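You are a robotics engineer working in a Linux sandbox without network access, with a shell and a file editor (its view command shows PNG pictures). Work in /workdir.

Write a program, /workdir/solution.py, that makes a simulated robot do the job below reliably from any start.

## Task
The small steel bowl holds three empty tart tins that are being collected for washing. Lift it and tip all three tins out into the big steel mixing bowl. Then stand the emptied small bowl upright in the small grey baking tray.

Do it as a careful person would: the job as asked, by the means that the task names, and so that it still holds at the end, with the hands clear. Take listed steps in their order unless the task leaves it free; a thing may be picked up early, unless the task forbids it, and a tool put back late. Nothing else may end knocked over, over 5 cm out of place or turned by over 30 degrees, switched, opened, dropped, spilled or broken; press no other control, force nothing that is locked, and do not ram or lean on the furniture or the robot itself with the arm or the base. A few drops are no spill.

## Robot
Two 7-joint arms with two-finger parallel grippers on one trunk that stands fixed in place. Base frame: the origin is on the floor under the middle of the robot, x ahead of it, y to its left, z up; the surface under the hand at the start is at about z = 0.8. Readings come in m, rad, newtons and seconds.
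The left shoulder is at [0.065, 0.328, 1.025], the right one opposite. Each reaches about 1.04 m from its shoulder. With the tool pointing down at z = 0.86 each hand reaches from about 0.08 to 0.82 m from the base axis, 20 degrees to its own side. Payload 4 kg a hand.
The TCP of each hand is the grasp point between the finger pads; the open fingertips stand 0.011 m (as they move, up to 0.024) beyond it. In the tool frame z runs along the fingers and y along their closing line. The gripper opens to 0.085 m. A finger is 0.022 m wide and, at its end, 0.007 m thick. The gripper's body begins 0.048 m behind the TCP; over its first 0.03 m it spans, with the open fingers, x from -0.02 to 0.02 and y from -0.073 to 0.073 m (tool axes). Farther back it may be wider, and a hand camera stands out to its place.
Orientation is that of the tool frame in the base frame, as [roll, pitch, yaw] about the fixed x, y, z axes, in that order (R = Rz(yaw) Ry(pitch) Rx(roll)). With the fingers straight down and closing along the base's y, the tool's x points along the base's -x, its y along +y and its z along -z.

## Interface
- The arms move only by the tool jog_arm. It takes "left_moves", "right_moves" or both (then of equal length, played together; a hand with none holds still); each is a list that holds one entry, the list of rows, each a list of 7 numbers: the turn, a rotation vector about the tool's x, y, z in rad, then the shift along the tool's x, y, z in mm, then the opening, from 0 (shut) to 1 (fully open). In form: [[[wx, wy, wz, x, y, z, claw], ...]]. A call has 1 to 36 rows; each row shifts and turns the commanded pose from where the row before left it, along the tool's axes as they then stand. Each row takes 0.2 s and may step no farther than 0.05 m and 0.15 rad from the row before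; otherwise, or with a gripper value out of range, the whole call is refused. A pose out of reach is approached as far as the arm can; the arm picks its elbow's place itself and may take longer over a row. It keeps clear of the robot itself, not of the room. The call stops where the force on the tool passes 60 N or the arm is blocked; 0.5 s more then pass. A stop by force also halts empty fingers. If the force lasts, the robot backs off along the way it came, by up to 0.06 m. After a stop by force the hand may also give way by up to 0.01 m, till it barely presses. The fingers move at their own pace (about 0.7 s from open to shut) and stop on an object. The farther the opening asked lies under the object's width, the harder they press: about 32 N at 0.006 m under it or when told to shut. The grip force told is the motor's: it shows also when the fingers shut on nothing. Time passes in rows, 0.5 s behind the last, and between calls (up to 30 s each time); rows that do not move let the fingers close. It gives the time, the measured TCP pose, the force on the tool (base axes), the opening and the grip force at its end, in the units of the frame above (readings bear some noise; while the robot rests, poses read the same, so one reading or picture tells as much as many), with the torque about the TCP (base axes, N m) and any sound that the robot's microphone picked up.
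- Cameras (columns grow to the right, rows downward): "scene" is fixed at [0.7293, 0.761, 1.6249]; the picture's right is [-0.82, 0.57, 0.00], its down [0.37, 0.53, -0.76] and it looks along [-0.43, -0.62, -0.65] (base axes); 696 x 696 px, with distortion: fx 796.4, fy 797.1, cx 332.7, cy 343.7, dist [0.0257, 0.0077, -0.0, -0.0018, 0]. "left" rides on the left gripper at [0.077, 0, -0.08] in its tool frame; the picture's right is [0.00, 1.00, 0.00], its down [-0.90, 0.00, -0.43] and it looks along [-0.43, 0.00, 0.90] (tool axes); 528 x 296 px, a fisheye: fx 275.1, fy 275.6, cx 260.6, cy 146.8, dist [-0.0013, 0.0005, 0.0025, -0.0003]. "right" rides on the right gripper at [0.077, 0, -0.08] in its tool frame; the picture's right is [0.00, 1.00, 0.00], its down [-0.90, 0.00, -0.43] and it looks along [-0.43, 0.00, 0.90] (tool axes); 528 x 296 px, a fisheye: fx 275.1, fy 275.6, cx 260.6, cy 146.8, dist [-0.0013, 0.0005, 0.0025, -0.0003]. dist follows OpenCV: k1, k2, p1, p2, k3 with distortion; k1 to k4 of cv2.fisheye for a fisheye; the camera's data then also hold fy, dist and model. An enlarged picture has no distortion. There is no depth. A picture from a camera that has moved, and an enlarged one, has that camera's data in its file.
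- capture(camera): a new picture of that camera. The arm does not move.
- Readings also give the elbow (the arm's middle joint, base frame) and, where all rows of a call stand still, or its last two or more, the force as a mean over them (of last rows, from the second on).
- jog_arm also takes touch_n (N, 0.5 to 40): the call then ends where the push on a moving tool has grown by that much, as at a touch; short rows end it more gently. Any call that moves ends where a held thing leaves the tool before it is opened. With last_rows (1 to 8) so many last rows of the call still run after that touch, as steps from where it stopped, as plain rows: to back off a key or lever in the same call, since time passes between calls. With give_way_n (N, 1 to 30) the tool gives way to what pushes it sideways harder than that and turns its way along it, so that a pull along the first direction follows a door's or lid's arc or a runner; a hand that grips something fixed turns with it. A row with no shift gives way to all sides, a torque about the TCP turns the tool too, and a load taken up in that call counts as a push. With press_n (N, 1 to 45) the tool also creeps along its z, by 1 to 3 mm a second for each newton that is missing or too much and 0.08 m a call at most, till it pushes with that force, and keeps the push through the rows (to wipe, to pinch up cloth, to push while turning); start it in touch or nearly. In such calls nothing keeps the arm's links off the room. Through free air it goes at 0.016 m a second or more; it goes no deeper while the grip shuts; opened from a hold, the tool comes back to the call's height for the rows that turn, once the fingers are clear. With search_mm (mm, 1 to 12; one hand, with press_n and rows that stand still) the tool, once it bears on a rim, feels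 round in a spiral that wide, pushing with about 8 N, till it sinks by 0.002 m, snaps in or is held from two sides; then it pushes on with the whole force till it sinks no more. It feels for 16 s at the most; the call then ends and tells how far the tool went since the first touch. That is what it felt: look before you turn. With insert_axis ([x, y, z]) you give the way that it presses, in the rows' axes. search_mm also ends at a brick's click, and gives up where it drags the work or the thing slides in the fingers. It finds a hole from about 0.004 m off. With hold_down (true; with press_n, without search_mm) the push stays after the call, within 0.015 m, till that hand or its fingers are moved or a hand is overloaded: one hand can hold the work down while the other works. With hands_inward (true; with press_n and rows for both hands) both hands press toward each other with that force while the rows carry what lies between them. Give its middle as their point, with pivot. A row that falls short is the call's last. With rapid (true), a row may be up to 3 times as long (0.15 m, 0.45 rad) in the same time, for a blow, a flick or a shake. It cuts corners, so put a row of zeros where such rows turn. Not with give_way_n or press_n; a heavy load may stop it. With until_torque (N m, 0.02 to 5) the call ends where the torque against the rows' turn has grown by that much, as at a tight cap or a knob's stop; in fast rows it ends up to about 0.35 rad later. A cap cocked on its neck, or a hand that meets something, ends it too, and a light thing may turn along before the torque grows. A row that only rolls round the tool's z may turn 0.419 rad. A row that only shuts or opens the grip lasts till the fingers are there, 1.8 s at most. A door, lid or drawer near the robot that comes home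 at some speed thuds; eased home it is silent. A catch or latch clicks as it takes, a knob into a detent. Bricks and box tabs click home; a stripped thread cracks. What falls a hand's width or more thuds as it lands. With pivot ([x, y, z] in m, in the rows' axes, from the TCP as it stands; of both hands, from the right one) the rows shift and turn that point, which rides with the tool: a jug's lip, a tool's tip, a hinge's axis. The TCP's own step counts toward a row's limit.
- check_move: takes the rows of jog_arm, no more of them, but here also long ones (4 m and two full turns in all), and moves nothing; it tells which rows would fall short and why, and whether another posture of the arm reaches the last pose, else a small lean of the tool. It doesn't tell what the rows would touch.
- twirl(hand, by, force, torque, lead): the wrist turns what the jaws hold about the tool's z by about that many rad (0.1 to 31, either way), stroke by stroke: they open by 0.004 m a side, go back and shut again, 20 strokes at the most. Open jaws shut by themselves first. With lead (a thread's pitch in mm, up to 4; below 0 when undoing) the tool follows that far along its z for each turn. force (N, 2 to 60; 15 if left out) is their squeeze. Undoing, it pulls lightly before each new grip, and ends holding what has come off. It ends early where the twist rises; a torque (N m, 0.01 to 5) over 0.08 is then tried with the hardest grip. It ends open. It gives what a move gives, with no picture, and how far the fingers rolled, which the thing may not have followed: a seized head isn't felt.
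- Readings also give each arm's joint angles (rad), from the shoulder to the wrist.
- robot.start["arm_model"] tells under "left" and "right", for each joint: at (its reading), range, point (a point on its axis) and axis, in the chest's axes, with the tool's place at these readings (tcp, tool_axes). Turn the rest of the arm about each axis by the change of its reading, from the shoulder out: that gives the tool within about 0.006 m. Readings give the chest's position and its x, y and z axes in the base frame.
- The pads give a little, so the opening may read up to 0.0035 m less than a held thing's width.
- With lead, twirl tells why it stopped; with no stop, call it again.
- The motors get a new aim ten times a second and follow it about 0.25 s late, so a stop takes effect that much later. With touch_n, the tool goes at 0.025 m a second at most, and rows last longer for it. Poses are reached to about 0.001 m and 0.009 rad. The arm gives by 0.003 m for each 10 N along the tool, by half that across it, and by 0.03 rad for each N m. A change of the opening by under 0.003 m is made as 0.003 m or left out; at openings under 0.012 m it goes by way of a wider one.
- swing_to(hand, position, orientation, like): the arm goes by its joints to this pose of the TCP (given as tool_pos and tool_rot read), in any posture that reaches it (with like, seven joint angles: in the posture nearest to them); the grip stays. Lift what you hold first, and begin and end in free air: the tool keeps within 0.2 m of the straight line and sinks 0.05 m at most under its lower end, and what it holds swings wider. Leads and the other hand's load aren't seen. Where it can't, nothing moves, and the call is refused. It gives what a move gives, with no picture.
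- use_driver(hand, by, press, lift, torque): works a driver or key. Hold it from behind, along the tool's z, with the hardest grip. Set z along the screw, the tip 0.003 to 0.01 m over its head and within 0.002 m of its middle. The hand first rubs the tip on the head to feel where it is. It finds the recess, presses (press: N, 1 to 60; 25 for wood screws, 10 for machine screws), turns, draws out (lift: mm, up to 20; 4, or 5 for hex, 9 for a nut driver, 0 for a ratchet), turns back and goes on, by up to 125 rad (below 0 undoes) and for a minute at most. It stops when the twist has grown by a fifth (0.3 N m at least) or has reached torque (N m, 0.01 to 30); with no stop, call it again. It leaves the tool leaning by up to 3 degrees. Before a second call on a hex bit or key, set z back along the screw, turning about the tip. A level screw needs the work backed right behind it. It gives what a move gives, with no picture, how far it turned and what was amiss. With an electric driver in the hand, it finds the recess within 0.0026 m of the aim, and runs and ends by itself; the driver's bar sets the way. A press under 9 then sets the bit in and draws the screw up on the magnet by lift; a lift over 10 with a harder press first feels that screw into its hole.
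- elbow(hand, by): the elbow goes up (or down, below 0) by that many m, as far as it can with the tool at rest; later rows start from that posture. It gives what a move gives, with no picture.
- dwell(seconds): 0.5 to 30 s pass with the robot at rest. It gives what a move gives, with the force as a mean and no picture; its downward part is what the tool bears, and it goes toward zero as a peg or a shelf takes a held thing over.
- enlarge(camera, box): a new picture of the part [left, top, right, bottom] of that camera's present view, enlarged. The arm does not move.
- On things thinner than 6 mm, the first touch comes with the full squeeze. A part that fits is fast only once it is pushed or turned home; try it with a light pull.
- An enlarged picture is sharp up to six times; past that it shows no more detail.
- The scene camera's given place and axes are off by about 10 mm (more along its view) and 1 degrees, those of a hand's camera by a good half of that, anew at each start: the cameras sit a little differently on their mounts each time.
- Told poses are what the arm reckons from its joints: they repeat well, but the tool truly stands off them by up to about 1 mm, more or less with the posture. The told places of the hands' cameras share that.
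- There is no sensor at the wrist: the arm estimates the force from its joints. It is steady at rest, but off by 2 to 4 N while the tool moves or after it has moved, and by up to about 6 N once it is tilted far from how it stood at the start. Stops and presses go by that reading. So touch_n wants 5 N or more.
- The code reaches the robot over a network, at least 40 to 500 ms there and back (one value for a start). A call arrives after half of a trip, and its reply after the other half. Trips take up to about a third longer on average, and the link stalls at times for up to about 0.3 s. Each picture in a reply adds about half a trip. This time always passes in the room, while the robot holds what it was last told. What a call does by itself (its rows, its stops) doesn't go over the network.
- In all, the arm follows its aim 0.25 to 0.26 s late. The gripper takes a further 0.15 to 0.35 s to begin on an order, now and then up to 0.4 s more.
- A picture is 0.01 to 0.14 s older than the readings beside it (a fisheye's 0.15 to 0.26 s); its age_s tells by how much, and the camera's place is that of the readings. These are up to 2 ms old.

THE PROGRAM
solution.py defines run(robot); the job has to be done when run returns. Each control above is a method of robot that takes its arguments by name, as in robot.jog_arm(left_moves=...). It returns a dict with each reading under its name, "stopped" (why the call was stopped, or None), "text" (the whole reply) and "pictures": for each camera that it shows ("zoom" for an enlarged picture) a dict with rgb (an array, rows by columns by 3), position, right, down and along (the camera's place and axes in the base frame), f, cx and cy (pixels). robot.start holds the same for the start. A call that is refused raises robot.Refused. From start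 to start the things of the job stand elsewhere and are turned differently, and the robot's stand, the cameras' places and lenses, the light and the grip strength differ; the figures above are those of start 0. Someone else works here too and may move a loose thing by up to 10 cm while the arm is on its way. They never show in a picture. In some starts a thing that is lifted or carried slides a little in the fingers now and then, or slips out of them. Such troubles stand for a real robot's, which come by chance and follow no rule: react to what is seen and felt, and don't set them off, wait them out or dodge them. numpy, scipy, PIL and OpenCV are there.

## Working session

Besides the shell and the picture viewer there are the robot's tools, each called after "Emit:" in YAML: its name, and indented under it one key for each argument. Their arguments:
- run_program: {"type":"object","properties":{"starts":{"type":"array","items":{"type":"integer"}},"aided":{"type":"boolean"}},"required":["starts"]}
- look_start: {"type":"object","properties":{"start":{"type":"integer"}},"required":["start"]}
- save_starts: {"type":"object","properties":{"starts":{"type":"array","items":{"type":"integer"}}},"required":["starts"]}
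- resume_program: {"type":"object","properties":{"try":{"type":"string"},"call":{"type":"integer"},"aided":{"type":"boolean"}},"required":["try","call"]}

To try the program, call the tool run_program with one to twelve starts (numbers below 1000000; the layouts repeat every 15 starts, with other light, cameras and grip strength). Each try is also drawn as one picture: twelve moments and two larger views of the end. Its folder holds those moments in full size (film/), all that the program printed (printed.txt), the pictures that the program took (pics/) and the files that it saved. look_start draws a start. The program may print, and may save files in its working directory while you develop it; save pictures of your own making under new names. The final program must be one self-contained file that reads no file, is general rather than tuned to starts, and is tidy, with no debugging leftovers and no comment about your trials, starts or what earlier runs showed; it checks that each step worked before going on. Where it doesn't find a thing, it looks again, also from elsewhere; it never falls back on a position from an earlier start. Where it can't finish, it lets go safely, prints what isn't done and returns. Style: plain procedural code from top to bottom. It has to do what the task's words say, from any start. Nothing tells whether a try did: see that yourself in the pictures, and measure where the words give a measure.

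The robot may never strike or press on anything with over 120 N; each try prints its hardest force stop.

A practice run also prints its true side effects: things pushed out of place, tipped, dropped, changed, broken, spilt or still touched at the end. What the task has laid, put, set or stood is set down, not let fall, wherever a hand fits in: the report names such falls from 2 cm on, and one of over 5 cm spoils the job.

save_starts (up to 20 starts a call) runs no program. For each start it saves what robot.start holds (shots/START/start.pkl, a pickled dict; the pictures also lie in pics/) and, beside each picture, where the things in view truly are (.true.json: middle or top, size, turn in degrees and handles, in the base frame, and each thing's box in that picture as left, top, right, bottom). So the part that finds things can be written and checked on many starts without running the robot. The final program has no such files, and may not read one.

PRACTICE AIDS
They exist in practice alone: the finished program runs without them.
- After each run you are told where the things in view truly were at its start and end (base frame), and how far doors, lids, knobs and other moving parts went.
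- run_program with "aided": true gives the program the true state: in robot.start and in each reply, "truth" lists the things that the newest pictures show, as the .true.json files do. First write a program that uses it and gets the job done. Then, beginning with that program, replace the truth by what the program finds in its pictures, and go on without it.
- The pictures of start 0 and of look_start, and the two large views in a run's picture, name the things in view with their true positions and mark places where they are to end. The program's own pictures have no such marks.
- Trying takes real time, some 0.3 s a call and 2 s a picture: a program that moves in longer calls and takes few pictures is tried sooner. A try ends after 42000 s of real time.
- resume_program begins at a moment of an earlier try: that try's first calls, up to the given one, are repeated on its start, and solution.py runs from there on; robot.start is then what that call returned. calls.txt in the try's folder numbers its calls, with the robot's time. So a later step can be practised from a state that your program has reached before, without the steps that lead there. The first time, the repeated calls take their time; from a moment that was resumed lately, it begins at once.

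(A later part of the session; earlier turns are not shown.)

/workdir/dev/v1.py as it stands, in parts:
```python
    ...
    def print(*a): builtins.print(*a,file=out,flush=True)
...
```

Emit:
run_program:
  starts: [300,301,302,303,304,305,306,307]

```text
start 300: the program ran to its end; ended at 118 s after 62 calls; force stops 0; side effects: none; picture: runs/023_start300/film.png
truly, at the start (base frame, m): small steel bowl middle [0.3, 0.489, 0.83], turned 52.0 degrees; steel mixing bowl middle [0.38, 0.082, 0.845], turned 81.0 degrees; bright tart tin middle [0.3, 0.489, 0.819], turned 53.0 degrees; small baking tray top [0.422, -0.26, 0.803], turned 92.0 degrees; custard jug middle [0.596, 0.224, 0.86], turned -98.0 degrees; tart shell middle [0.606, -0.102, 0.841], turned 29.0 degrees; small baking tray middle [0.422, -0.26, 0.808], turned 92.0 degrees; tart shell middle [0.684, -0.012, 0.901], turned 157.0 degrees; tart shell middle [0.661, 0.058, 0.901], turned -30.0 degrees; tart shell middle [0.625, 0.023, 0.841], turned 146.0 degrees; tart shell middle [0.631, -0.171, 0.841], turned 59.0 degrees; tart shell middle [0.675, -0.226, 0.871], turned -26.0 degrees
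truly, at the end (base frame, m): small steel bowl middle [0.417, -0.285, 0.834], turned 171.0 degrees; steel mixing bowl middle [0.38, 0.082, 0.845], turned 81.0 degrees; bright tart tin middle [0.381, 0.067, 0.824], turned -23.0 degrees; browned tart tin middle [0.4, 0.123, 0.836], turned 13.0 degrees; bright tart tin middle [0.379, 0.078, 0.811], turned 27.0 degrees; small baking tray top [0.422, -0.26, 0.803], turned 92.0 degrees; small baking tray middle [0.422, -0.26, 0.808], turned 92.0 degrees; tart shell middle [0.639, -0.162, 0.871], turned -165.0 degrees; tart shell middle [0.606, -0.102, 0.841], turned 29.0 degrees; tart shell middle [0.631, -0.171, 0.841], turned 59.0 degrees; tart shell middle [0.675, -0.226, 0.871], turned -26.0 degrees; tart shell middle [0.684, -0.012, 0.901], turned 157.0 degrees; tart shell middle [0.625, 0.023, 0.841], turned 146.0 degrees
The load slipped in the fingers; it is picked up again.
Done: the tins are tipped into the mixing bowl and the small bowl stands in the tray.

start 301: the program ran to its end; ended at 78 s after 37 calls; force stops 0; side effects: none; picture: runs/023_start301/film.png
truly, at the start (base frame, m): small steel bowl middle [0.297, 0.277, 0.83], turned -54.0 degrees; steel mixing bowl middle [0.384, 0.067, 0.845], turned 98.0 degrees; bright tart tin middle [0.297, 0.277, 0.819], turned -52.0 degrees; small baking tray top [0.442, -0.22, 0.803], turned 96.0 degrees; small baking tray middle [0.442, -0.22, 0.808], turned 96.0 degrees; tart shell middle [0.617, -0.052, 0.841], turned 33.0 degrees; tart shell middle [0.646, -0.119, 0.841], turned 62.0 degrees; tart shell middle [0.689, 0.042, 0.901], turned 160.0 degrees; custard jug middle [0.588, 0.273, 0.86], turned -94.0 degrees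; tart shell middle [0.663, 0.111, 0.901], turned -27.0 degrees
truly, at the end (base frame, m): small steel bowl middle [0.443, -0.223, 0.834], turned 111.0 degrees; steel mixing bowl middle [0.384, 0.067, 0.845], turned 98.0 degrees; bright tart tin middle [0.399, 0.074, 0.834], turned -74.0 degrees; browned tart tin middle [0.37, 0.046, 0.824], turned -108.0 degrees; bright tart tin middle [0.38, 0.064, 0.811], turned 60.0 degrees; small baking tray top [0.442, -0.22, 0.803], turned 96.0 degrees; small baking tray middle [0.442, -0.22, 0.808], turned 96.0 degrees; tart shell middle [0.617, -0.052, 0.841], turned 33.0 degrees; tart shell middle [0.653, -0.11, 0.871], turned -162.0 degrees; tart shell middle [0.629, 0.074, 0.841], turned 149.0 degrees; tart shell middle [0.663, 0.111, 0.901], turned -27.0 degrees; tart shell middle [0.689, 0.042, 0.901], turned 160.0 degrees; tart shell middle [0.646, -0.119, 0.841], turned 62.0 degrees
Done: the tins are tipped into the mixing bowl and the small bowl stands in the tray.

start 302: the program ran to its end; ended at 79 s after 34 calls; force stops 0; side effects: none; picture: runs/023_start302/film.png
truly, at the start (base frame, m): small steel bowl middle [0.338, 0.241, 0.83], turned 164.0 degrees; steel mixing bowl middle [0.355, -0.043, 0.845], turned 14.0 degrees; bright tart tin middle [0.338, 0.241, 0.819], turned 166.0 degrees; small baking tray top [0.381, -0.331, 0.803], turned 93.0 degrees; tart shell middle [0.564, -0.174, 0.841], turned 29.0 degrees; tart shell middle [0.642, -0.084, 0.901], turned 157.0 degrees; custard jug middle [0.554, 0.152, 0.86], turned -97.0 degrees; tart shell middle [0.59, -0.242, 0.841], turned 59.0 degrees; tart shell middle [0.62, -0.013, 0.901], turned -30.0 degrees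; tart shell middle [0.634, -0.297, 0.871], turned -26.0 degrees; small baking tray middle [0.381, -0.331, 0.808], turned 93.0 degrees; tart shell middle [0.584, -0.048, 0.841], turned 146.0 degrees; tart shell middle [0.713, -0.099, 0.901], turned -175.0 degrees; tart shell middle [0.669, 0.041, 0.901], turned -52.0 degrees; tart shell middle [0.691, -0.028, 0.901], turned -90.0 degrees; tart shell middle [0.708, -0.296, 0.871], turned 83.0 degrees
truly, at the end (base frame, m): small steel bowl middle [0.38, -0.33, 0.834], turned -25.0 degrees; steel mixing bowl middle [0.355, -0.043, 0.845], turned 14.0 degrees; bright tart tin middle [0.369, 0.002, 0.837], turned 179.0 degrees; browned tart tin middle [0.344, -0.054, 0.824], turned 90.0 degrees; bright tart tin middle [0.353, -0.046, 0.811], turned -160.0 degrees; small baking tray top [0.381, -0.331, 0.803], turned 93.0 degrees; small baking tray middle [0.381, -0.331, 0.808], turned 93.0 degrees; tart shell middle [0.564, -0.174, 0.841], turned 29.0 degrees; tart shell middle [0.584, -0.048, 0.841], turned 146.0 degrees; tart shell middle [0.62, -0.013, 0.901], turned -30.0 degrees; pastry brush middle [0.568, -0.593, 0.806], turned 97.0 degrees; tart shell middle [0.642, -0.084, 0.901], turned 157.0 degrees; custard jug middle [0.554, 0.152, 0.86], turned -97.0 degrees; tart shell middle [0.598, -0.234, 0.871], turned -165.0 degrees
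Done: the tins are tipped into the mixing bowl and the small bowl stands in the tray.

start 303: the program ran to its end; ended at 74 s after 34 calls; force stops 0; side effects: none; picture: runs/023_start303/film.png
truly, at the start (base frame, m): small steel bowl middle [0.362, 0.314, 0.83], turned -34.0 degrees; steel mixing bowl middle [0.364, 0.123, 0.845], turned 16.0 degrees; bright tart tin middle [0.362, 0.314, 0.819], turned -32.0 degrees; small baking tray top [0.418, -0.26, 0.803], turned 96.0 degrees; tart shell middle [0.593, -0.093, 0.841], turned 32.0 degrees; small baking tray middle [0.418, -0.26, 0.808], turned 96.0 degrees; tart shell middle [0.666, 0.001, 0.901], turned 160.0 degrees; tart shell middle [0.639, 0.07, 0.901], turned -27.0 degrees; tart shell middle [0.605, 0.033, 0.841], turned 149.0 degrees; tart shell middle [0.669, -0.212, 0.871], turned -23.0 degrees; custard jug middle [0.565, 0.232, 0.86], turned -94.0 degrees
truly, at the end (base frame, m): small steel bowl middle [0.419, -0.267, 0.834], turned 128.0 degrees; steel mixing bowl middle [0.364, 0.123, 0.845], turned 17.0 degrees; bright tart tin middle [0.377, 0.106, 0.824], turned -152.0 degrees; browned tart tin middle [0.379, 0.103, 0.829], turned -144.0 degrees; bright tart tin middle [0.362, 0.122, 0.811], turned 73.0 degrees; small baking tray top [0.418, -0.26, 0.803], turned 96.0 degrees; tart shell middle [0.639, 0.07, 0.901], turned -27.0 degrees; tart shell middle [0.605, 0.033, 0.841], turned 149.0 degrees; tart shell middle [0.593, -0.093, 0.841], turned 32.0 degrees; tart shell middle [0.666, 0.001, 0.901], turned 160.0 degrees; custard jug middle [0.565, 0.232, 0.86], turned -94.0 degrees; tart shell middle [0.629, -0.151, 0.871], turned -162.0 degrees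; tart shell middle [0.648, 0.093, 0.841], turned 100.0 degrees; tart shell middle [0.685, 0.127, 0.901], turned -49.0 degrees; small baking tray middle [0.418, -0.26, 0.808], turned 96.0 degrees; tart shell middle [0.711, 0.059, 0.901], turned -87.0 degrees
Done: the tins are tipped into the mixing bowl and the small bowl stands in the tray.

start 304: the program ran to its end; ended at 66 s after 38 calls; force stops 0; side effects: none; picture: runs/023_start304/film.png
truly, at the start (base frame, m): small steel bowl middle [0.199, 0.411, 0.83], turned -173.0 degrees; steel mixing bowl middle [0.276, 0.143, 0.845], turned -1.0 degrees; bright tart tin middle [0.199, 0.411, 0.819], turned -172.0 degrees; small baking tray top [0.359, -0.267, 0.803], turned 96.0 degrees; tart shell middle [0.577, 0.065, 0.901], turned -26.0 degrees; tart shell middle [0.604, -0.004, 0.901], turned 161.0 degrees; custard jug middle [0.501, 0.226, 0.86], turned -94.0 degrees; tart shell middle [0.544, 0.028, 0.841], turned 150.0 degrees; tart shell middle [0.532, -0.098, 0.841], turned 33.0 degrees; tart shell middle [0.622, 0.122, 0.901], turned -48.0 degrees; tart shell middle [0.649, 0.055, 0.901], turned -86.0 degrees; grey rag middle [0.531, 0.405, 0.813], its own corners [[0.564, 0.395, 0.801], [0.549, 0.475, 0.816], [0.512, 0.492, 0.817], [0.481, 0.325, 0.801]], 35% lying open; tart shell middle [0.676, -0.015, 0.901], turned -171.0 degrees; tart shell middle [0.585, 0.088, 0.841], turned 101.0 degrees; tart shell middle [0.694, 0.111, 0.901], turned 92.0 degrees; tart shell middle [0.61, -0.217, 0.871], turned -22.0 degrees
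truly, at the end (base frame, m): small steel bowl middle [0.353, -0.282, 0.834], turned -65.0 degrees; steel mixing bowl middle [0.276, 0.143, 0.845], turned -1.0 degrees; bright tart tin middle [0.279, 0.161, 0.824], turned 83.0 degrees; browned tart tin middle [0.282, 0.161, 0.83], turned 109.0 degrees; bright tart tin middle [0.276, 0.141, 0.811], turned -41.0 degrees; small baking tray top [0.359, -0.267, 0.803], turned 96.0 degrees; tart shell middle [0.577, 0.065, 0.901], turned -26.0 degrees; tart shell middle [0.544, 0.028, 0.841], turned 150.0 degrees; custard jug middle [0.501, 0.226, 0.86], turned -94.0 degrees; tart shell middle [0.532, -0.098, 0.841], turned 33.0 degrees; tart shell middle [0.604, -0.004, 0.901], turned 161.0 degrees; tart shell middle [0.585, 0.088, 0.841], turned 101.0 degrees; tart shell middle [0.622, 0.122, 0.901], turned -48.0 degrees; tart shell middle [0.569, -0.156, 0.871], turned -162.0 degrees; small baking tray middle [0.359, -0.267, 0.808], turned 96.0 degrees; tart shell middle [0.649, 0.055, 0.901], turned -86.0 degrees
Done: the tins are tipped into the mixing bowl and the small bowl stands in the tray.

start 305: the program ran to its end; ended at 80 s after 37 calls; force stops 0; side effects: none; picture: runs/023_start305/film.png
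truly, at the start (base frame, m): small steel bowl middle [0.418, 0.3, 0.83], turned 55.0 degrees; steel mixing bowl middle [0.384, 0.063, 0.845], turned -138.0 degrees; bright tart tin middle [0.418, 0.3, 0.819], turned 57.0 degrees; small baking tray top [0.448, -0.254, 0.803], turned 97.0 degrees; small baking tray middle [0.448, -0.254, 0.808], turned 97.0 degrees; tart shell middle [0.62, -0.084, 0.841], turned 33.0 degrees; tart shell middle [0.651, -0.15, 0.841], turned 63.0 degrees; tart shell middle [0.699, -0.202, 0.871], turned -22.0 degrees; tart shell middle [0.692, 0.011, 0.901], turned 161.0 degrees; tart shell middle [0.664, 0.08, 0.901], turned -26.0 degrees; tart shell middle [0.631, 0.043, 0.841], turned 150.0 degrees; custard jug middle [0.587, 0.241, 0.86], turned -93.0 degrees; tart shell middle [0.772, -0.196, 0.871], turned 87.0 degrees; tart shell middle [0.763, 0.001, 0.901], turned -171.0 degrees
truly, at the end (base frame, m): small steel bowl middle [0.444, -0.255, 0.834], turned -109.0 degrees; steel mixing bowl middle [0.384, 0.063, 0.845], turned -138.0 degrees; bright tart tin middle [0.387, 0.079, 0.83], turned -47.0 degrees; browned tart tin middle [0.353, 0.05, 0.828], turned 1.0 degrees; bright tart tin middle [0.382, 0.059, 0.811], turned -57.0 degrees; small baking tray top [0.448, -0.254, 0.803], turned 97.0 degrees; small baking tray middle [0.448, -0.254, 0.808], turned 97.0 degrees; tart shell middle [0.62, -0.084, 0.841], turned 33.0 degrees; tart shell middle [0.631, 0.043, 0.841], turned 150.0 degrees; tart shell middle [0.664, 0.08, 0.901], turned -26.0 degrees; tart shell middle [0.692, 0.011, 0.901], turned 161.0 degrees; tart shell middle [0.658, -0.141, 0.871], turned -161.0 degrees; tart shell middle [0.651, -0.15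, 0.841], turned 63.0 degrees; custard jug middle [0.587, 0.241, 0.86], turned -93.0 degrees
Done: the tins are tipped into the mixing bowl and the small bowl stands in the tray.

start 306: the program ran to its end; ended at 83 s after 35 calls; force stops 0; side effects: none; picture: runs/023_start306/film.png
truly, at the start (base frame, m): small steel bowl middle [0.357, 0.439, 0.83], turned -89.0 degrees; steel mixing bowl middle [0.393, -0.013, 0.845], turned 58.0 degrees; bright tart tin middle [0.357, 0.439, 0.819], turned -88.0 degrees; small baking tray top [0.428, -0.295, 0.803], turned 92.0 degrees; custard jug middle [0.609, 0.186, 0.86], turned -98.0 degrees; tart shell middle [0.615, -0.14, 0.841], turned 28.0 degrees; small baking tray middle [0.428, -0.295, 0.808], turned 92.0 degrees; tart shell middle [0.673, 0.019, 0.901], turned -31.0 degrees; tart shell middle [0.694, -0.051, 0.901], turned 156.0 degrees; tart shell middle [0.636, -0.015, 0.841], turned 145.0 degrees; tart shell middle [0.639, -0.209, 0.841], turned 58.0 degrees; grey rag middle [0.654, 0.362, 0.813], its own corners [[0.686, 0.349, 0.801], [0.677, 0.43, 0.816], [0.642, 0.45, 0.817], [0.597, 0.286, 0.801]], 35% lying open
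truly, at the end (base frame, m): small steel bowl middle [0.423, -0.306, 0.834], turned 47.0 degrees; steel mixing bowl middle [0.393, -0.013, 0.845], turned 58.0 degrees; bright tart tin middle [0.412, -0.006, 0.837], turned 139.0 degrees; browned tart tin middle [0.379, -0.022, 0.833], turned 75.0 degrees; bright tart tin middle [0.393, -0.018, 0.811], turned 96.0 degrees; small baking tray top [0.428, -0.295, 0.803], turned 92.0 degrees; small baking tray middle [0.428, -0.295, 0.808], turned 92.0 degrees; tart shell middle [0.615, -0.14, 0.841], turned 28.0 degrees; tart shell middle [0.636, -0.015, 0.841], turned 145.0 degrees; tart shell middle [0.673, 0.019, 0.901], turned -31.0 degrees; tart shell middle [0.694, -0.051, 0.901], turned 156.0 degrees; tart shell middle [0.647, -0.201, 0.871], turned -166.0 degrees
Done: the tins are tipped into the mixing bowl and the small bowl stands in the tray.

start 307: the program ran to its end; ended at 99 s after 39 calls; force stops 0; side effects: none; picture: runs/023_start307/film.png
truly, at the start (base frame, m): small steel bowl middle [0.279, 0.363, 0.83], turned 70.0 degrees; steel mixing bowl middle [0.335, -0.02, 0.845], turned 164.0 degrees; browned tart tin middle [0.279, 0.363, 0.815], turned 70.0 degrees; bright tart tin middle [0.279, 0.363, 0.819], turned 72.0 degrees; small baking tray top [0.3, -0.359, 0.803], turned 83.0 degrees; tart shell middle [0.598, -0.157, 0.901], turned 148.0 degrees; tart shell middle [0.506, -0.233, 0.841], turned 20.0 degrees; tart shell middle [0.587, -0.084, 0.901], turned -39.0 degrees; tart shell middle [0.521, -0.305, 0.841], turned 50.0 degrees; custard jug middle [0.548, 0.09, 0.86], turned -107.0 degrees; tart shell middle [0.556, -0.366, 0.871], turned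 -35.0 degrees; tart shell middle [0.546, -0.113, 0.841], turned 137.0 degrees; tart shell middle [0.665, -0.183, 0.901], turned 176.0 degrees; tart shell middle [0.654, -0.11, 0.901], turned -99.0 degrees; tart shell middle [0.644, -0.038, 0.901], turned -61.0 degrees; small baking tray middle [0.3, -0.359, 0.808], turned 83.0 degrees
truly, at the end (base frame, m): small steel bowl middle [0.284, -0.382, 0.834], turned 176.0 degrees; steel mixing bowl middle [0.335, -0.02, 0.845], turned 164.0 degrees; bright tart tin middle [0.318, -0.025, 0.824], turned 46.0 degrees; browned tart tin middle [0.317, -0.026, 0.828], turned 46.0 degrees; bright tart tin middle [0.335, -0.025, 0.811], turned -9.0 degrees; small baking tray top [0.3, -0.359, 0.803], turned 83.0 degrees; tart shell middle [0.587, -0.084, 0.901], turned -39.0 degrees; pastry brush middle [0.443, -0.648, 0.806], turned 87.0 degrees; tart shell middle [0.546, -0.113, 0.841], turned 137.0 degrees; tart shell middle [0.506, -0.233, 0.841], turned 20.0 degrees; tart shell middle [0.598, -0.157, 0.901], turned 148.0 degrees; small baking tray middle [0.3, -0.359, 0.808], turned 83.0 degrees; custard jug middle [0.548, 0.09, 0.86], turned -107.0 degrees; oil cup middle [0.529, -0.728, 0.835], turned 83.0 degrees; tart shell middle [0.556, -0.366, 0.871], turned -35.0 degrees; tart shell middle [0.53, -0.298, 0.871], turned -175.0 degrees
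Done: the tins are tipped into the mixing bowl and the small bowl stands in the tray.
```

View /workdir/runs/023_start300/film.png

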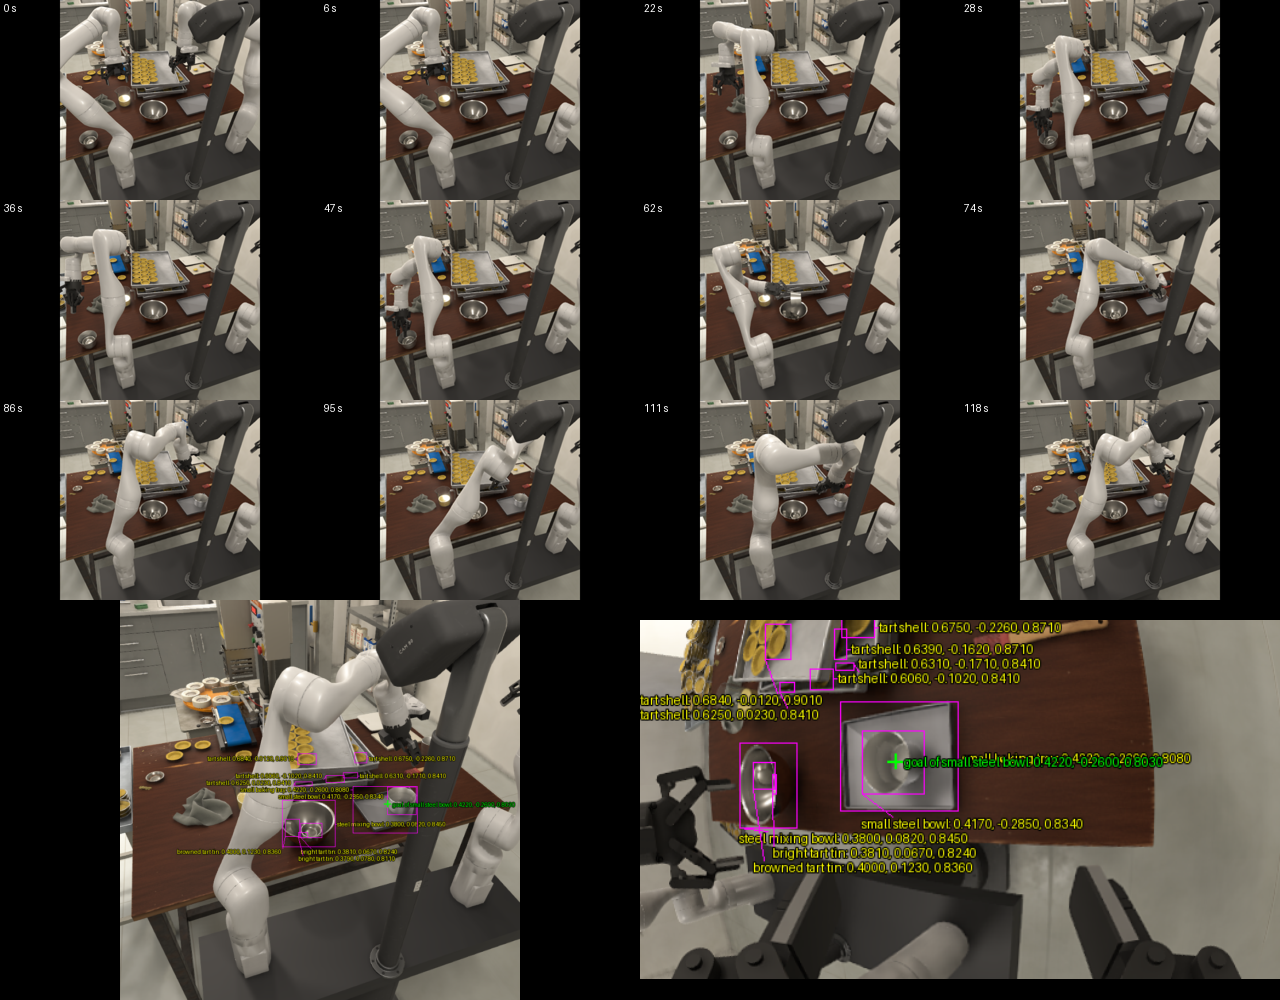

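View /workdir/runs/023_start307/film.png

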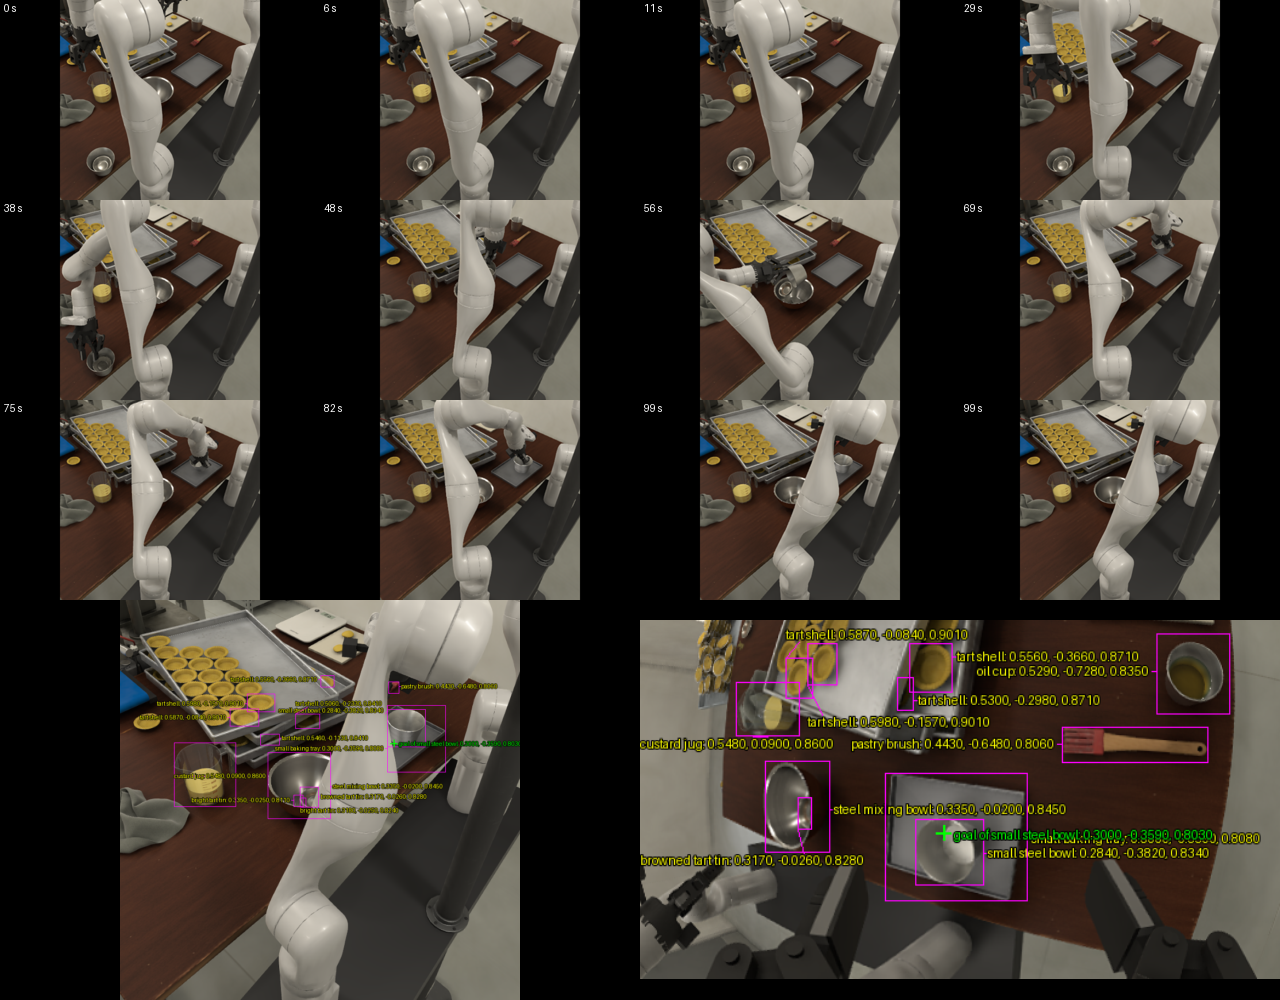

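```bash
cd /workdir && cut -c1-60 runs/023_start300/calls.txt | tr '\n' ';' | cut -c1-1500; echo; echo; cut -c1-60 runs/023_start307/calls.txt | tr '\n' ';'; echo; ls runs/023_start307/pics/*.png | xargs -n1 basename | tr '\n' ' '
```

```text
1 5.7 s swing_to;2 5.7 s capture;3 6.0 s capture;4 7.1 s capture;5 7.6 s capture;6 22.0 s swing_to;7 22.0 s capture;8 22.3 s check_move;9 24.4 s jog_arm;10 24.5 s capture;11 28.2 s jog_arm;12 28.2 s capture;13 30.3 s jog_arm;14 31.9 s jog_arm;15 34.5 s dwell;16 35.9 s jog_arm;17 35.9 s capture;18 36.4 s capture;19 39.0 s swing_to;20 41.3 s jog_arm;21 41.4 s capture;22 41.8 s check_move;23 43.7 s jog_arm;24 43.8 s capture;25 47.4 s jog_arm;26 47.5 s capture;27 49.7 s jog_arm;28 51.7 s jog_arm;29 51.7 s check_move;30 57.1 s jog_arm;31 57.1 s capture;32 57.3 s check_move;33 58.1 s jog_arm;34 58.1 s capture;35 62.2 s jog_arm;36 63.1 s jog_arm;37 67.1 s jog_arm;38 67.2 s capture;39 67.2 s check_move;40 71.9 s jog_arm;41 71.9 s capture;42 73.8 s jog_arm;43 76.5 s jog_arm;44 77.7 s jog_arm;45 79.5 s jog_arm;46 81.7 s jog_arm;47 83.2 s jog_arm;48 86.4 s swing_to;49 86.5 s capture;50 86.8 s capture;51 95.4 s swing_to;52 95.5 s capture;53 99.1 s swing_to;54 99.2 s capture;55 102.7 s swing_to;56 102.7 s capture;57 107.5 s swing_to;58 107.5 s capture;59 111.1 s swing_to;60 111.2 s capture;61 118.1 s swing_to;62 118.1 s capture;


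1 6.3 s swing_to;2 6.8 s capture;3 7.8 s capture;4 8.7 s capture;5 10.7 s capture;6 11.9 s capture;7 28.8 s swing_to;8 29.3 s capture;9 30.2 s check_move;10 32.6 s jog_arm;11 33.2 s capture;12 37.5 s jog_arm;13 38.0 s capture;14 40.8 s jog_arm;15 43.2 s jog_arm;16 43.7 s check_move;17 48.3 s jog_arm;18 48.9 s capture;19 49.7 s check_move;20 51.1 s jog_arm;21 51.5 s capture;22 56.2 s jog_arm;23 57.7 s jog_arm;24 62.1 s jog_arm;25 62.6 s capture;26 63.4 s check_move;27 68.8 s jog_arm;28 69.3 s capture;29 71.8 s jog_arm;30 75.4 s jog_arm;31 77.0 s jog_arm;32 79.5 s jog_arm;33 82.2 s jog_arm;34 84.0 s jog_arm;35 88.1 s swing_to;36 88.6 s capture;37 89.6 s capture;38 98.5 s swing_to;39 99.0 s capture;
000_left.png 000_right.png 000_scene.png 003_scene.png 004_right.png 005_right.png 006_scene.png 007_right.png 010_left.png 013_left.png 016_left.png 023_left.png 026_left.png 032_left.png 036_right.png 047_left.png 048_left.png 051_left.png 
```

Emit:
run_program:
  starts: [308,309,310,311,312,313,314]

```text
start 308: the program ran to its end; ended at 89 s after 37 calls; force stops 0; side effects: none; picture: runs/024_start308/film.png
truly, at the start (base frame, m): small steel bowl middle [0.238, 0.43, 0.83], turned -68.0 degrees; steel mixing bowl middle [0.356, 0.269, 0.845], turned 99.0 degrees; bright tart tin middle [0.238, 0.43, 0.819], turned -66.0 degrees; small baking tray top [0.409, -0.225, 0.803], turned 96.0 degrees; tart shell middle [0.628, 0.107, 0.901], turned -27.0 degrees; tart shell middle [0.655, 0.038, 0.901], turned 161.0 degrees; tart shell middle [0.595, 0.07, 0.841], turned 149.0 degrees; tart shell middle [0.674, 0.164, 0.901], turned -48.0 degrees; tart shell middle [0.7, 0.096, 0.901], turned -87.0 degrees; tart shell middle [0.583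, -0.057, 0.841], turned 33.0 degrees; custard jug middle [0.553, 0.268, 0.86], turned -94.0 degrees; tart shell middle [0.637, 0.13, 0.841], turned 101.0 degrees; tart shell middle [0.727, 0.027, 0.901], turned -171.0 degrees; tart shell middle [0.613, -0.123, 0.841], turned 63.0 degrees; tart shell middle [0.746, 0.152, 0.901], turned 92.0 degrees; grey rag middle [0.584, 0.447, 0.813], its own corners [[0.617, 0.437, 0.801], [0.602, 0.517, 0.816], [0.565, 0.534, 0.817], [0.533, 0.367, 0.801]], 35% lying open
truly, at the end (base frame, m): small steel bowl middle [0.404, -0.243, 0.834], turned 40.0 degrees; steel mixing bowl middle [0.356, 0.269, 0.845], turned 99.0 degrees; bright tart tin middle [0.363, 0.282, 0.826], turned 140.0 degrees; browned tart tin middle [0.328, 0.242, 0.831], turned 99.0 degrees; bright tart tin middle [0.352, 0.266, 0.811], turned 130.0 degrees; small baking tray top [0.409, -0.225, 0.803], turned 96.0 degrees; custard jug middle [0.553, 0.268, 0.86], turned -94.0 degrees; tart shell middle [0.628, 0.107, 0.901], turned -27.0 degrees; tart shell middle [0.595, 0.07, 0.841], turned 149.0 degrees; tart shell middle [0.674, 0.164, 0.901], turned -48.0 degrees; tart shell middle [0.655, 0.038, 0.901], turned 161.0 degrees; tart shell middle [0.7, 0.096, 0.901], turned -87.0 degrees; tart shell middle [0.583, -0.057, 0.841], turned 33.0 degrees; tart shell middle [0.746, 0.152, 0.901], turned 92.0 degrees; tart shell middle [0.727, 0.027, 0.901], turned -171.0 degrees; tart shell middle [0.62, -0.114, 0.871], turned -162.0 degrees
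Done: the tins are tipped into the mixing bowl and the small bowl stands in the tray.

start 309: the program ran to its end; ended at 78 s after 35 calls; force stops 0; side effects: none; picture: runs/024_start309/film.png
truly, at the start (base frame, m): small steel bowl middle [0.265, 0.26, 0.83], turned 53.0 degrees; steel mixing bowl middle [0.371, 0.044, 0.845], turned 90.0 degrees; bright tart tin middle [0.265, 0.26, 0.819], turned 54.0 degrees; small baking tray top [0.343, -0.336, 0.803], turned 88.0 degrees; custard jug middle [0.551, 0.133, 0.86], turned -102.0 degrees; tart shell middle [0.604, -0.037, 0.901], turned -34.0 degrees; tart shell middle [0.657, 0.013, 0.901], turned -56.0 degrees; tart shell middle [0.622, -0.109, 0.901], turned 153.0 degrees; grey rag middle [0.605, 0.306, 0.813], its own corners [[0.637, 0.291, 0.801], [0.632, 0.373, 0.816], [0.598, 0.395, 0.817], [0.544, 0.234, 0.801]], 35% lying open; tart shell middle [0.537, -0.193, 0.841], turned 25.0 degrees; tart shell middle [0.566, -0.255, 0.871], turned -170.0 degrees; tart shell middle [0.616, -0.015, 0.841], turned 93.0 degrees; tart shell middle [0.566, -0.069, 0.841], turned 142.0 degrees; tart shell middle [0.674, -0.057, 0.901], turned -94.0 degrees; tart shell middle [0.726, -0.008, 0.901], turned 84.0 degrees
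truly, at the end (base frame, m): small steel bowl middle [0.341, -0.348, 0.834], turned -144.0 degrees; steel mixing bowl middle [0.371, 0.044, 0.845], turned 90.0 degrees; bright tart tin middle [0.388, 0.046, 0.824], turned -32.0 degrees; browned tart tin middle [0.394, 0.052, 0.83], turned 0.0 degrees; bright tart tin middle [0.369, 0.04, 0.811], turned -57.0 degrees; small baking tray top [0.343, -0.336, 0.803], turned 88.0 degrees; tart shell middle [0.604, -0.037, 0.901], turned -34.0 degrees; tart shell middle [0.566, -0.069, 0.841], turned 142.0 degrees; tart shell middle [0.537, -0.193, 0.841], turned 25.0 degrees; tart shell middle [0.622, -0.109, 0.901], turned 153.0 degrees; custard jug middle [0.551, 0.133, 0.86], turned -102.0 degrees; tart shell middle [0.616, -0.015, 0.841], turned 93.0 degrees; tart shell middle [0.657, 0.013, 0.901], turned -56.0 degrees; tart shell middle [0.566, -0.255, 0.871], turned -170.0 degrees; pastry brush middle [0.51, -0.611, 0.806], turned 92.0 degrees; tart shell middle [0.674, -0.057, 0.901], turned -94.0 degrees
Done: the tins are tipped into the mixing bowl and the small bowl stands in the tray.

start 310: the program ran to its end; ended at 80 s after 34 calls; force stops 0; side effects: none; picture: runs/024_start310/film.png
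truly, at the start (base frame, m): small steel bowl middle [0.358, 0.469, 0.83], turned 104.0 degrees; steel mixing bowl middle [0.289, 0.215, 0.845], turned 71.0 degrees; bright tart tin middle [0.358, 0.469, 0.819], turned 105.0 degrees; small baking tray top [0.365, -0.241, 0.803], turned 97.0 degrees; tart shell middle [0.581, 0.093, 0.901], turned -26.0 degrees; tart shell middle [0.609, 0.024, 0.901], turned 161.0 degrees; tart shell middle [0.653, 0.083, 0.901], turned -86.0 degrees; tart shell middle [0.548, 0.055, 0.841], turned 150.0 degrees; tart shell middle [0.626, 0.15, 0.901], turned -48.0 degrees; custard jug middle [0.504, 0.253, 0.86], turned -93.0 degrees; tart shell middle [0.537, -0.071, 0.841], turned 33.0 degrees; tart shell middle [0.68, 0.014, 0.901], turned -171.0 degrees; tart shell middle [0.589, 0.116, 0.841], turned 101.0 degrees; tart shell middle [0.698, 0.139, 0.901], turned 92.0 degrees; tart shell middle [0.725, 0.072, 0.901], turned 113.0 degrees; grey rag middle [0.533, 0.432, 0.813], its own corners [[0.566, 0.422, 0.801], [0.55, 0.503, 0.816], [0.513, 0.519, 0.817], [0.483, 0.352, 0.801]], 35% lying open
truly, at the end (base frame, m): small steel bowl middle [0.365, -0.238, 0.834], turned -126.0 degrees; steel mixing bowl middle [0.289, 0.215, 0.845], turned 71.0 degrees; bright tart tin middle [0.294, 0.235, 0.836], turned -12.0 degrees; browned tart tin middle [0.289, 0.19, 0.824], turned -38.0 degrees; bright tart tin middle [0.288, 0.211, 0.811], turned -34.0 degrees; small baking tray top [0.365, -0.241, 0.803], turned 97.0 degrees; tart shell middle [0.581, 0.093, 0.901], turned -26.0 degrees; custard jug middle [0.504, 0.253, 0.86], turned -93.0 degrees; tart shell middle [0.548, 0.055, 0.841], turned 150.0 degrees; tart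 shell middle [0.609, 0.024, 0.901], turned 161.0 degrees; tart shell middle [0.626, 0.15, 0.901], turned -48.0 degrees; tart shell middle [0.589, 0.116, 0.841], turned 101.0 degrees; tart shell middle [0.537, -0.071, 0.841], turned 33.0 degrees; tart shell middle [0.653, 0.083, 0.901], turned -86.0 degrees; tart shell middle [0.575, -0.129, 0.871], turned -161.0 degrees; tart shell middle [0.68, 0.014, 0.901], turned -171.0 degrees
Done: the tins are tipped into the mixing bowl and the small bowl stands in the tray.

start 311: the program ran to its end; ended at 77 s after 37 calls; force stops 0; side effects: none; picture: runs/024_start311/film.png
truly, at the start (base frame, m): small steel bowl middle [0.324, 0.31, 0.83], turned 175.0 degrees; steel mixing bowl middle [0.329, 0.053, 0.845], turned 142.0 degrees; bright tart tin middle [0.324, 0.31, 0.819], turned 177.0 degrees; small baking tray top [0.347, -0.312, 0.803], turned 86.0 degrees; tart shell middle [0.547, -0.175, 0.841], turned 23.0 degrees; tart shell middle [0.574, -0.238, 0.871], turned -172.0 degrees; tart shell middle [0.634, -0.094, 0.901], turned 151.0 degrees; tart shell middle [0.619, -0.022, 0.901], turned -36.0 degrees; tart shell middle [0.58, -0.053, 0.841], turned 140.0 degrees; tart shell middle [0.565, -0.246, 0.841], turned 53.0 degrees; small baking tray middle [0.347, -0.312, 0.808], turned 86.0 degrees; tart shell middle [0.603, -0.305, 0.871], turned -32.0 degrees; tart shell middle [0.688, -0.044, 0.901], turned -96.0 degrees; tart shell middle [0.703, -0.117, 0.901], turned 179.0 degrees; tart shell middle [0.674, 0.027, 0.901], turned -58.0 degrees; tart shell middle [0.631, -0.001, 0.841], turned 91.0 degrees
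truly, at the end (base frame, m): small steel bowl middle [0.349, -0.315, 0.834], turned -17.0 degrees; steel mixing bowl middle [0.329, 0.053, 0.845], turned 142.0 degrees; bright tart tin middle [0.325, 0.041, 0.815], turned 70.0 degrees; browned tart tin middle [0.323, 0.038, 0.82], turned 60.0 degrees; bright tart tin middle [0.325, 0.041, 0.811], turned -75.0 degrees; small baking tray top [0.347, -0.312, 0.803], turned 86.0 degrees; tart shell middle [0.547, -0.175, 0.841], turned 23.0 degrees; tart shell middle [0.619, -0.022, 0.901], turned -36.0 degrees; tart shell middle [0.58, -0.053, 0.841], turned 140.0 degrees; small baking tray middle [0.347, -0.312, 0.808], turned 86.0 degrees; tart shell middle [0.634, -0.094, 0.901], turned 151.0 degrees; pastry brush middle [0.505, -0.592, 0.806], turned 90.0 degrees; tart shell middle [0.574, -0.238, 0.871], turned -172.0 degrees; custard jug middle [0.572, 0.15, 0.86], turned -104.0 degrees; tart shell middle [0.565, -0.246, 0.841], turned 53.0 degrees; tart shell middle [0.631, -0.001, 0.841], turned 91.0 degrees
Done: the tins are tipped into the mixing bowl and the small bowl stands in the tray.

start 312: the program ran to its end; ended at 77 s after 34 calls; force stops 0; side effects: none; picture: runs/024_start312/film.png
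truly, at the start (base frame, m): small steel bowl middle [0.296, 0.386, 0.83], turned -92.0 degrees; steel mixing bowl middle [0.362, 0.085, 0.845], turned 97.0 degrees; bright tart tin middle [0.296, 0.386, 0.819], turned -90.0 degrees; small baking tray top [0.417, -0.244, 0.803], turned 93.0 degrees; tart shell middle [0.675, 0.008, 0.901], turned 158.0 degrees; tart shell middle [0.599, -0.084, 0.841], turned 30.0 degrees; tart shell middle [0.652, 0.078, 0.901], turned -29.0 degrees; tart shell middle [0.616, 0.042, 0.841], turned 147.0 degrees; tart shell middle [0.625, -0.152, 0.841], turned 60.0 degrees; tart shell middle [0.67, -0.206, 0.871], turned -25.0 degrees; tart shell middle [0.723, 0.064, 0.901], turned -89.0 degrees; tart shell middle [0.746, -0.007, 0.901], turned -174.0 degrees; small baking tray middle [0.417, -0.244, 0.808], turned 93.0 degrees; tart shell middle [0.7, 0.132, 0.901], turned -51.0 degrees; tart shell middle [0.661, 0.1, 0.841], turned 98.0 degrees; tart shell middle [0.744, -0.204, 0.871], turned 84.0 degrees
truly, at the end (base frame, m): small steel bowl middle [0.411, -0.245, 0.834], turned 53.0 degrees; steel mixing bowl middle [0.362, 0.085, 0.845], turned 97.0 degrees; bright tart tin middle [0.38, 0.071, 0.835], turned -129.0 degrees; browned tart tin middle [0.35, 0.101, 0.824], turned 104.0 degrees; bright tart tin middle [0.36, 0.082, 0.811], turned 148.0 degrees; small baking tray top [0.417, -0.244, 0.803], turned 93.0 degrees; tart shell middle [0.599, -0.084, 0.841], turned 30.0 degrees; small baking tray middle [0.417, -0.244, 0.808], turned 93.0 degrees; tart shell middle [0.652, 0.078, 0.901], turned -29.0 degrees; tart shell middle [0.616, 0.042, 0.841], turned 147.0 degrees; tart shell middle [0.675, 0.008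, 0.901], turned 158.0 degrees; tart shell middle [0.633, -0.143, 0.871], turned -164.0 degrees; tart shell middle [0.625, -0.152, 0.841], turned 60.0 degrees; tart shell middle [0.661, 0.1, 0.841], turned 98.0 degrees; custard jug middle [0.583, 0.242, 0.86], turned -97.0 degrees; tart shell middle [0.7, 0.132, 0.901], turned -51.0 degrees
Done: the tins are tipped into the mixing bowl and the small bowl stands in the tray.

start 313: the program ran to its end; ended at 90 s after 37 calls; force stops 0; side effects: none; picture: runs/024_start313/film.png
truly, at the start (base frame, m): small steel bowl middle [0.246, 0.442, 0.83], turned -66.0 degrees; steel mixing bowl middle [0.292, 0.06, 0.845], turned -139.0 degrees; bright tart tin middle [0.246, 0.442, 0.819], turned -65.0 degrees; small baking tray top [0.344, -0.288, 0.803], turned 90.0 degrees; tart shell middle [0.616, -0.052, 0.901], turned 155.0 degrees; tart shell middle [0.596, 0.019, 0.901], turned -33.0 degrees; tart shell middle [0.534, -0.139, 0.841], turned 27.0 degrees; tart shell middle [0.559, -0.014, 0.841], turned 143.0 degrees; custard jug middle [0.538, 0.187, 0.86], turned -100.0 degrees; tart shell middle [0.666, 0.001, 0.901], turned -92.0 degrees; small baking tray middle [0.344, -0.288, 0.808], turned 90.0 degrees; tart shell middle [0.686, -0.071, 0.901], turned -177.0 degrees; tart shell middle [0.599, -0.265, 0.871], turned -28.0 degrees; tart shell middle [0.647, 0.071, 0.901], turned -54.0 degrees; tart shell middle [0.607, 0.041, 0.841], turned 95.0 degrees; grey rag middle [0.587, 0.362, 0.813], its own corners [[0.619, 0.348, 0.801], [0.612, 0.43, 0.816], [0.577, 0.45, 0.817], [0.528, 0.288, 0.801]], 35% lying open
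truly, at the end (base frame, m): small steel bowl middle [0.345, -0.293, 0.834], turned 53.0 degrees; steel mixing bowl middle [0.292, 0.06, 0.845], turned -139.0 degrees; bright tart tin middle [0.291, 0.04, 0.828], turned -118.0 degrees; browned tart tin middle [0.291, 0.04, 0.824], turned 134.0 degrees; bright tart tin middle [0.289, 0.057, 0.811], turned 118.0 degrees; small baking tray top [0.344, -0.288, 0.803], turned 90.0 degrees; tart shell middle [0.534, -0.139, 0.841], turned 27.0 degrees; small baking tray middle [0.344, -0.288, 0.808], turned 90.0 degrees; tart shell middle [0.596, 0.019, 0.901], turned -33.0 degrees; tart shell middle [0.559, -0.014, 0.841], turned 143.0 degrees; tart shell middle [0.616, -0.052, 0.901], turned 155.0 degrees; tart shell middle [0.565, -0.2, 0.871], turned -168.0 degrees; pastry brush middle [0.519, -0.558, 0.806], turned 94.0 degrees; tart shell middle [0.557, -0.208, 0.841], turned 57.0 degrees; custard jug middle [0.538, 0.187, 0.86], turned -100.0 degrees; tart shell middle [0.607, 0.041, 0.841], turned 95.0 degrees
Done: the tins are tipped into the mixing bowl and the small bowl stands in the tray.

start 314: the program ran to its end; ended at 70 s after 34 calls; force stops 0; side effects: none; picture: runs/024_start314/film.png
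truly, at the start (base frame, m): small steel bowl middle [0.25, 0.432, 0.83], turned -167.0 degrees; steel mixing bowl middle [0.321, 0.144, 0.845], turned 88.0 degrees; bright tart tin middle [0.25, 0.432, 0.819], turned -166.0 degrees; small baking tray top [0.416, -0.227, 0.803], turned 97.0 degrees; tart shell middle [0.66, 0.039, 0.901], turned 161.0 degrees; tart shell middle [0.632, 0.107, 0.901], turned -26.0 degrees; tart shell middle [0.588, -0.057, 0.841], turned 33.0 degrees; tart shell middle [0.599, 0.07, 0.841], turned 150.0 degrees; tart shell middle [0.619, -0.123, 0.841], turned 63.0 degrees; tart shell middle [0.704, 0.097, 0.901], turned -86.0 degrees; tart shell middle [0.731, 0.028, 0.901], turned -171.0 degrees; grey rag middle [0.584, 0.447, 0.813], its own corners [[0.617, 0.437, 0.801], [0.601, 0.517, 0.816], [0.564, 0.533, 0.817], [0.534, 0.367, 0.801]], 35% lying open; custard jug middle [0.555, 0.268, 0.86], turned -93.0 degrees; tart shell middle [0.667, -0.175, 0.871], turned -22.0 degrees; tart shell middle [0.677, 0.165, 0.901], turned -48.0 degrees; tart shell middle [0.64, 0.13, 0.841], turned 101.0 degrees
truly, at the end (base frame, m): small steel bowl middle [0.412, -0.226, 0.834], turned -37.0 degrees; steel mixing bowl middle [0.321, 0.144, 0.845], turned 88.0 degrees; bright tart tin middle [0.299, 0.14, 0.828], turned -36.0 degrees; browned tart tin middle [0.299, 0.141, 0.824], turned 36.0 degrees; bright tart tin middle [0.318, 0.14, 0.811], turned -132.0 degrees; small baking tray top [0.416, -0.227, 0.803], turned 97.0 degrees; tart shell middle [0.632, 0.107, 0.901], turned -26.0 degrees; tart shell middle [0.599, 0.07, 0.841], turned 150.0 degrees; tart shell middle [0.588, -0.057, 0.841], turned 33.0 degrees; tart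 shell middle [0.66, 0.039, 0.901], turned 161.0 degrees; small baking tray middle [0.416, -0.227, 0.808], turned 97.0 degrees; custard jug middle [0.555, 0.268, 0.86], turned -93.0 degrees; tart shell middle [0.626, -0.114, 0.871], turned -161.0 degrees; tart shell middle [0.64, 0.13, 0.841], turned 101.0 degrees; tart shell middle [0.677, 0.165, 0.901], turned -48.0 degrees; tart shell middle [0.704, 0.097, 0.901], turned -86.0 degrees
Done: the tins are tipped into the mixing bowl and the small bowl stands in the tray.
```

```bash
cd /workdir && wc -l solution.py && grep -nE "^(import|from) " solution.py && grep -ncE "open\(|pickle|truth|INJECT|note\(|dev logging" solution.py; grep -n "#" solution.py | grep -v -- "-----"; grep -n "print(" solution.py; python3 -c "import solution; print('imports')"
```

```text
974 solution.py
11:import cv2
12:import numpy as np
13:from numpy import radians
14:from scipy.spatial.transform import Rotation
0
16:# The things (m).
23:LYING_TILT = radians(60)                    # past this the small bowl counts as lying on its side
28:# The robot (m, tool axes where it concerns the hand).
34:# The grip and the pour.
42:FOUND, GLIMPSED = 0.72, 0.5                 # match scores
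43:BARE_IN_HAND, BARE_FROM_ABOVE = 0.028, 0.15  # ridge shares under which a bowl is empty
96:# Grips: the tool's pose in the held thing's frame, the opening before it, the widths that show a hold,
97:# and the tilts at which the thing is held over the mixing bowl (None: no grip to tip with) and is set down.
889:    print('The load slipped in the fingers; it is picked up again.')
956:            print(f'The small bowl could not be set down there: {trouble}')
969:        print('Done: the tins are tipped into the mixing bowl and the small bowl stands in the tray.')
973:        print('Not done:', ' and '.join(undone), f'({trouble}).')
imports
```

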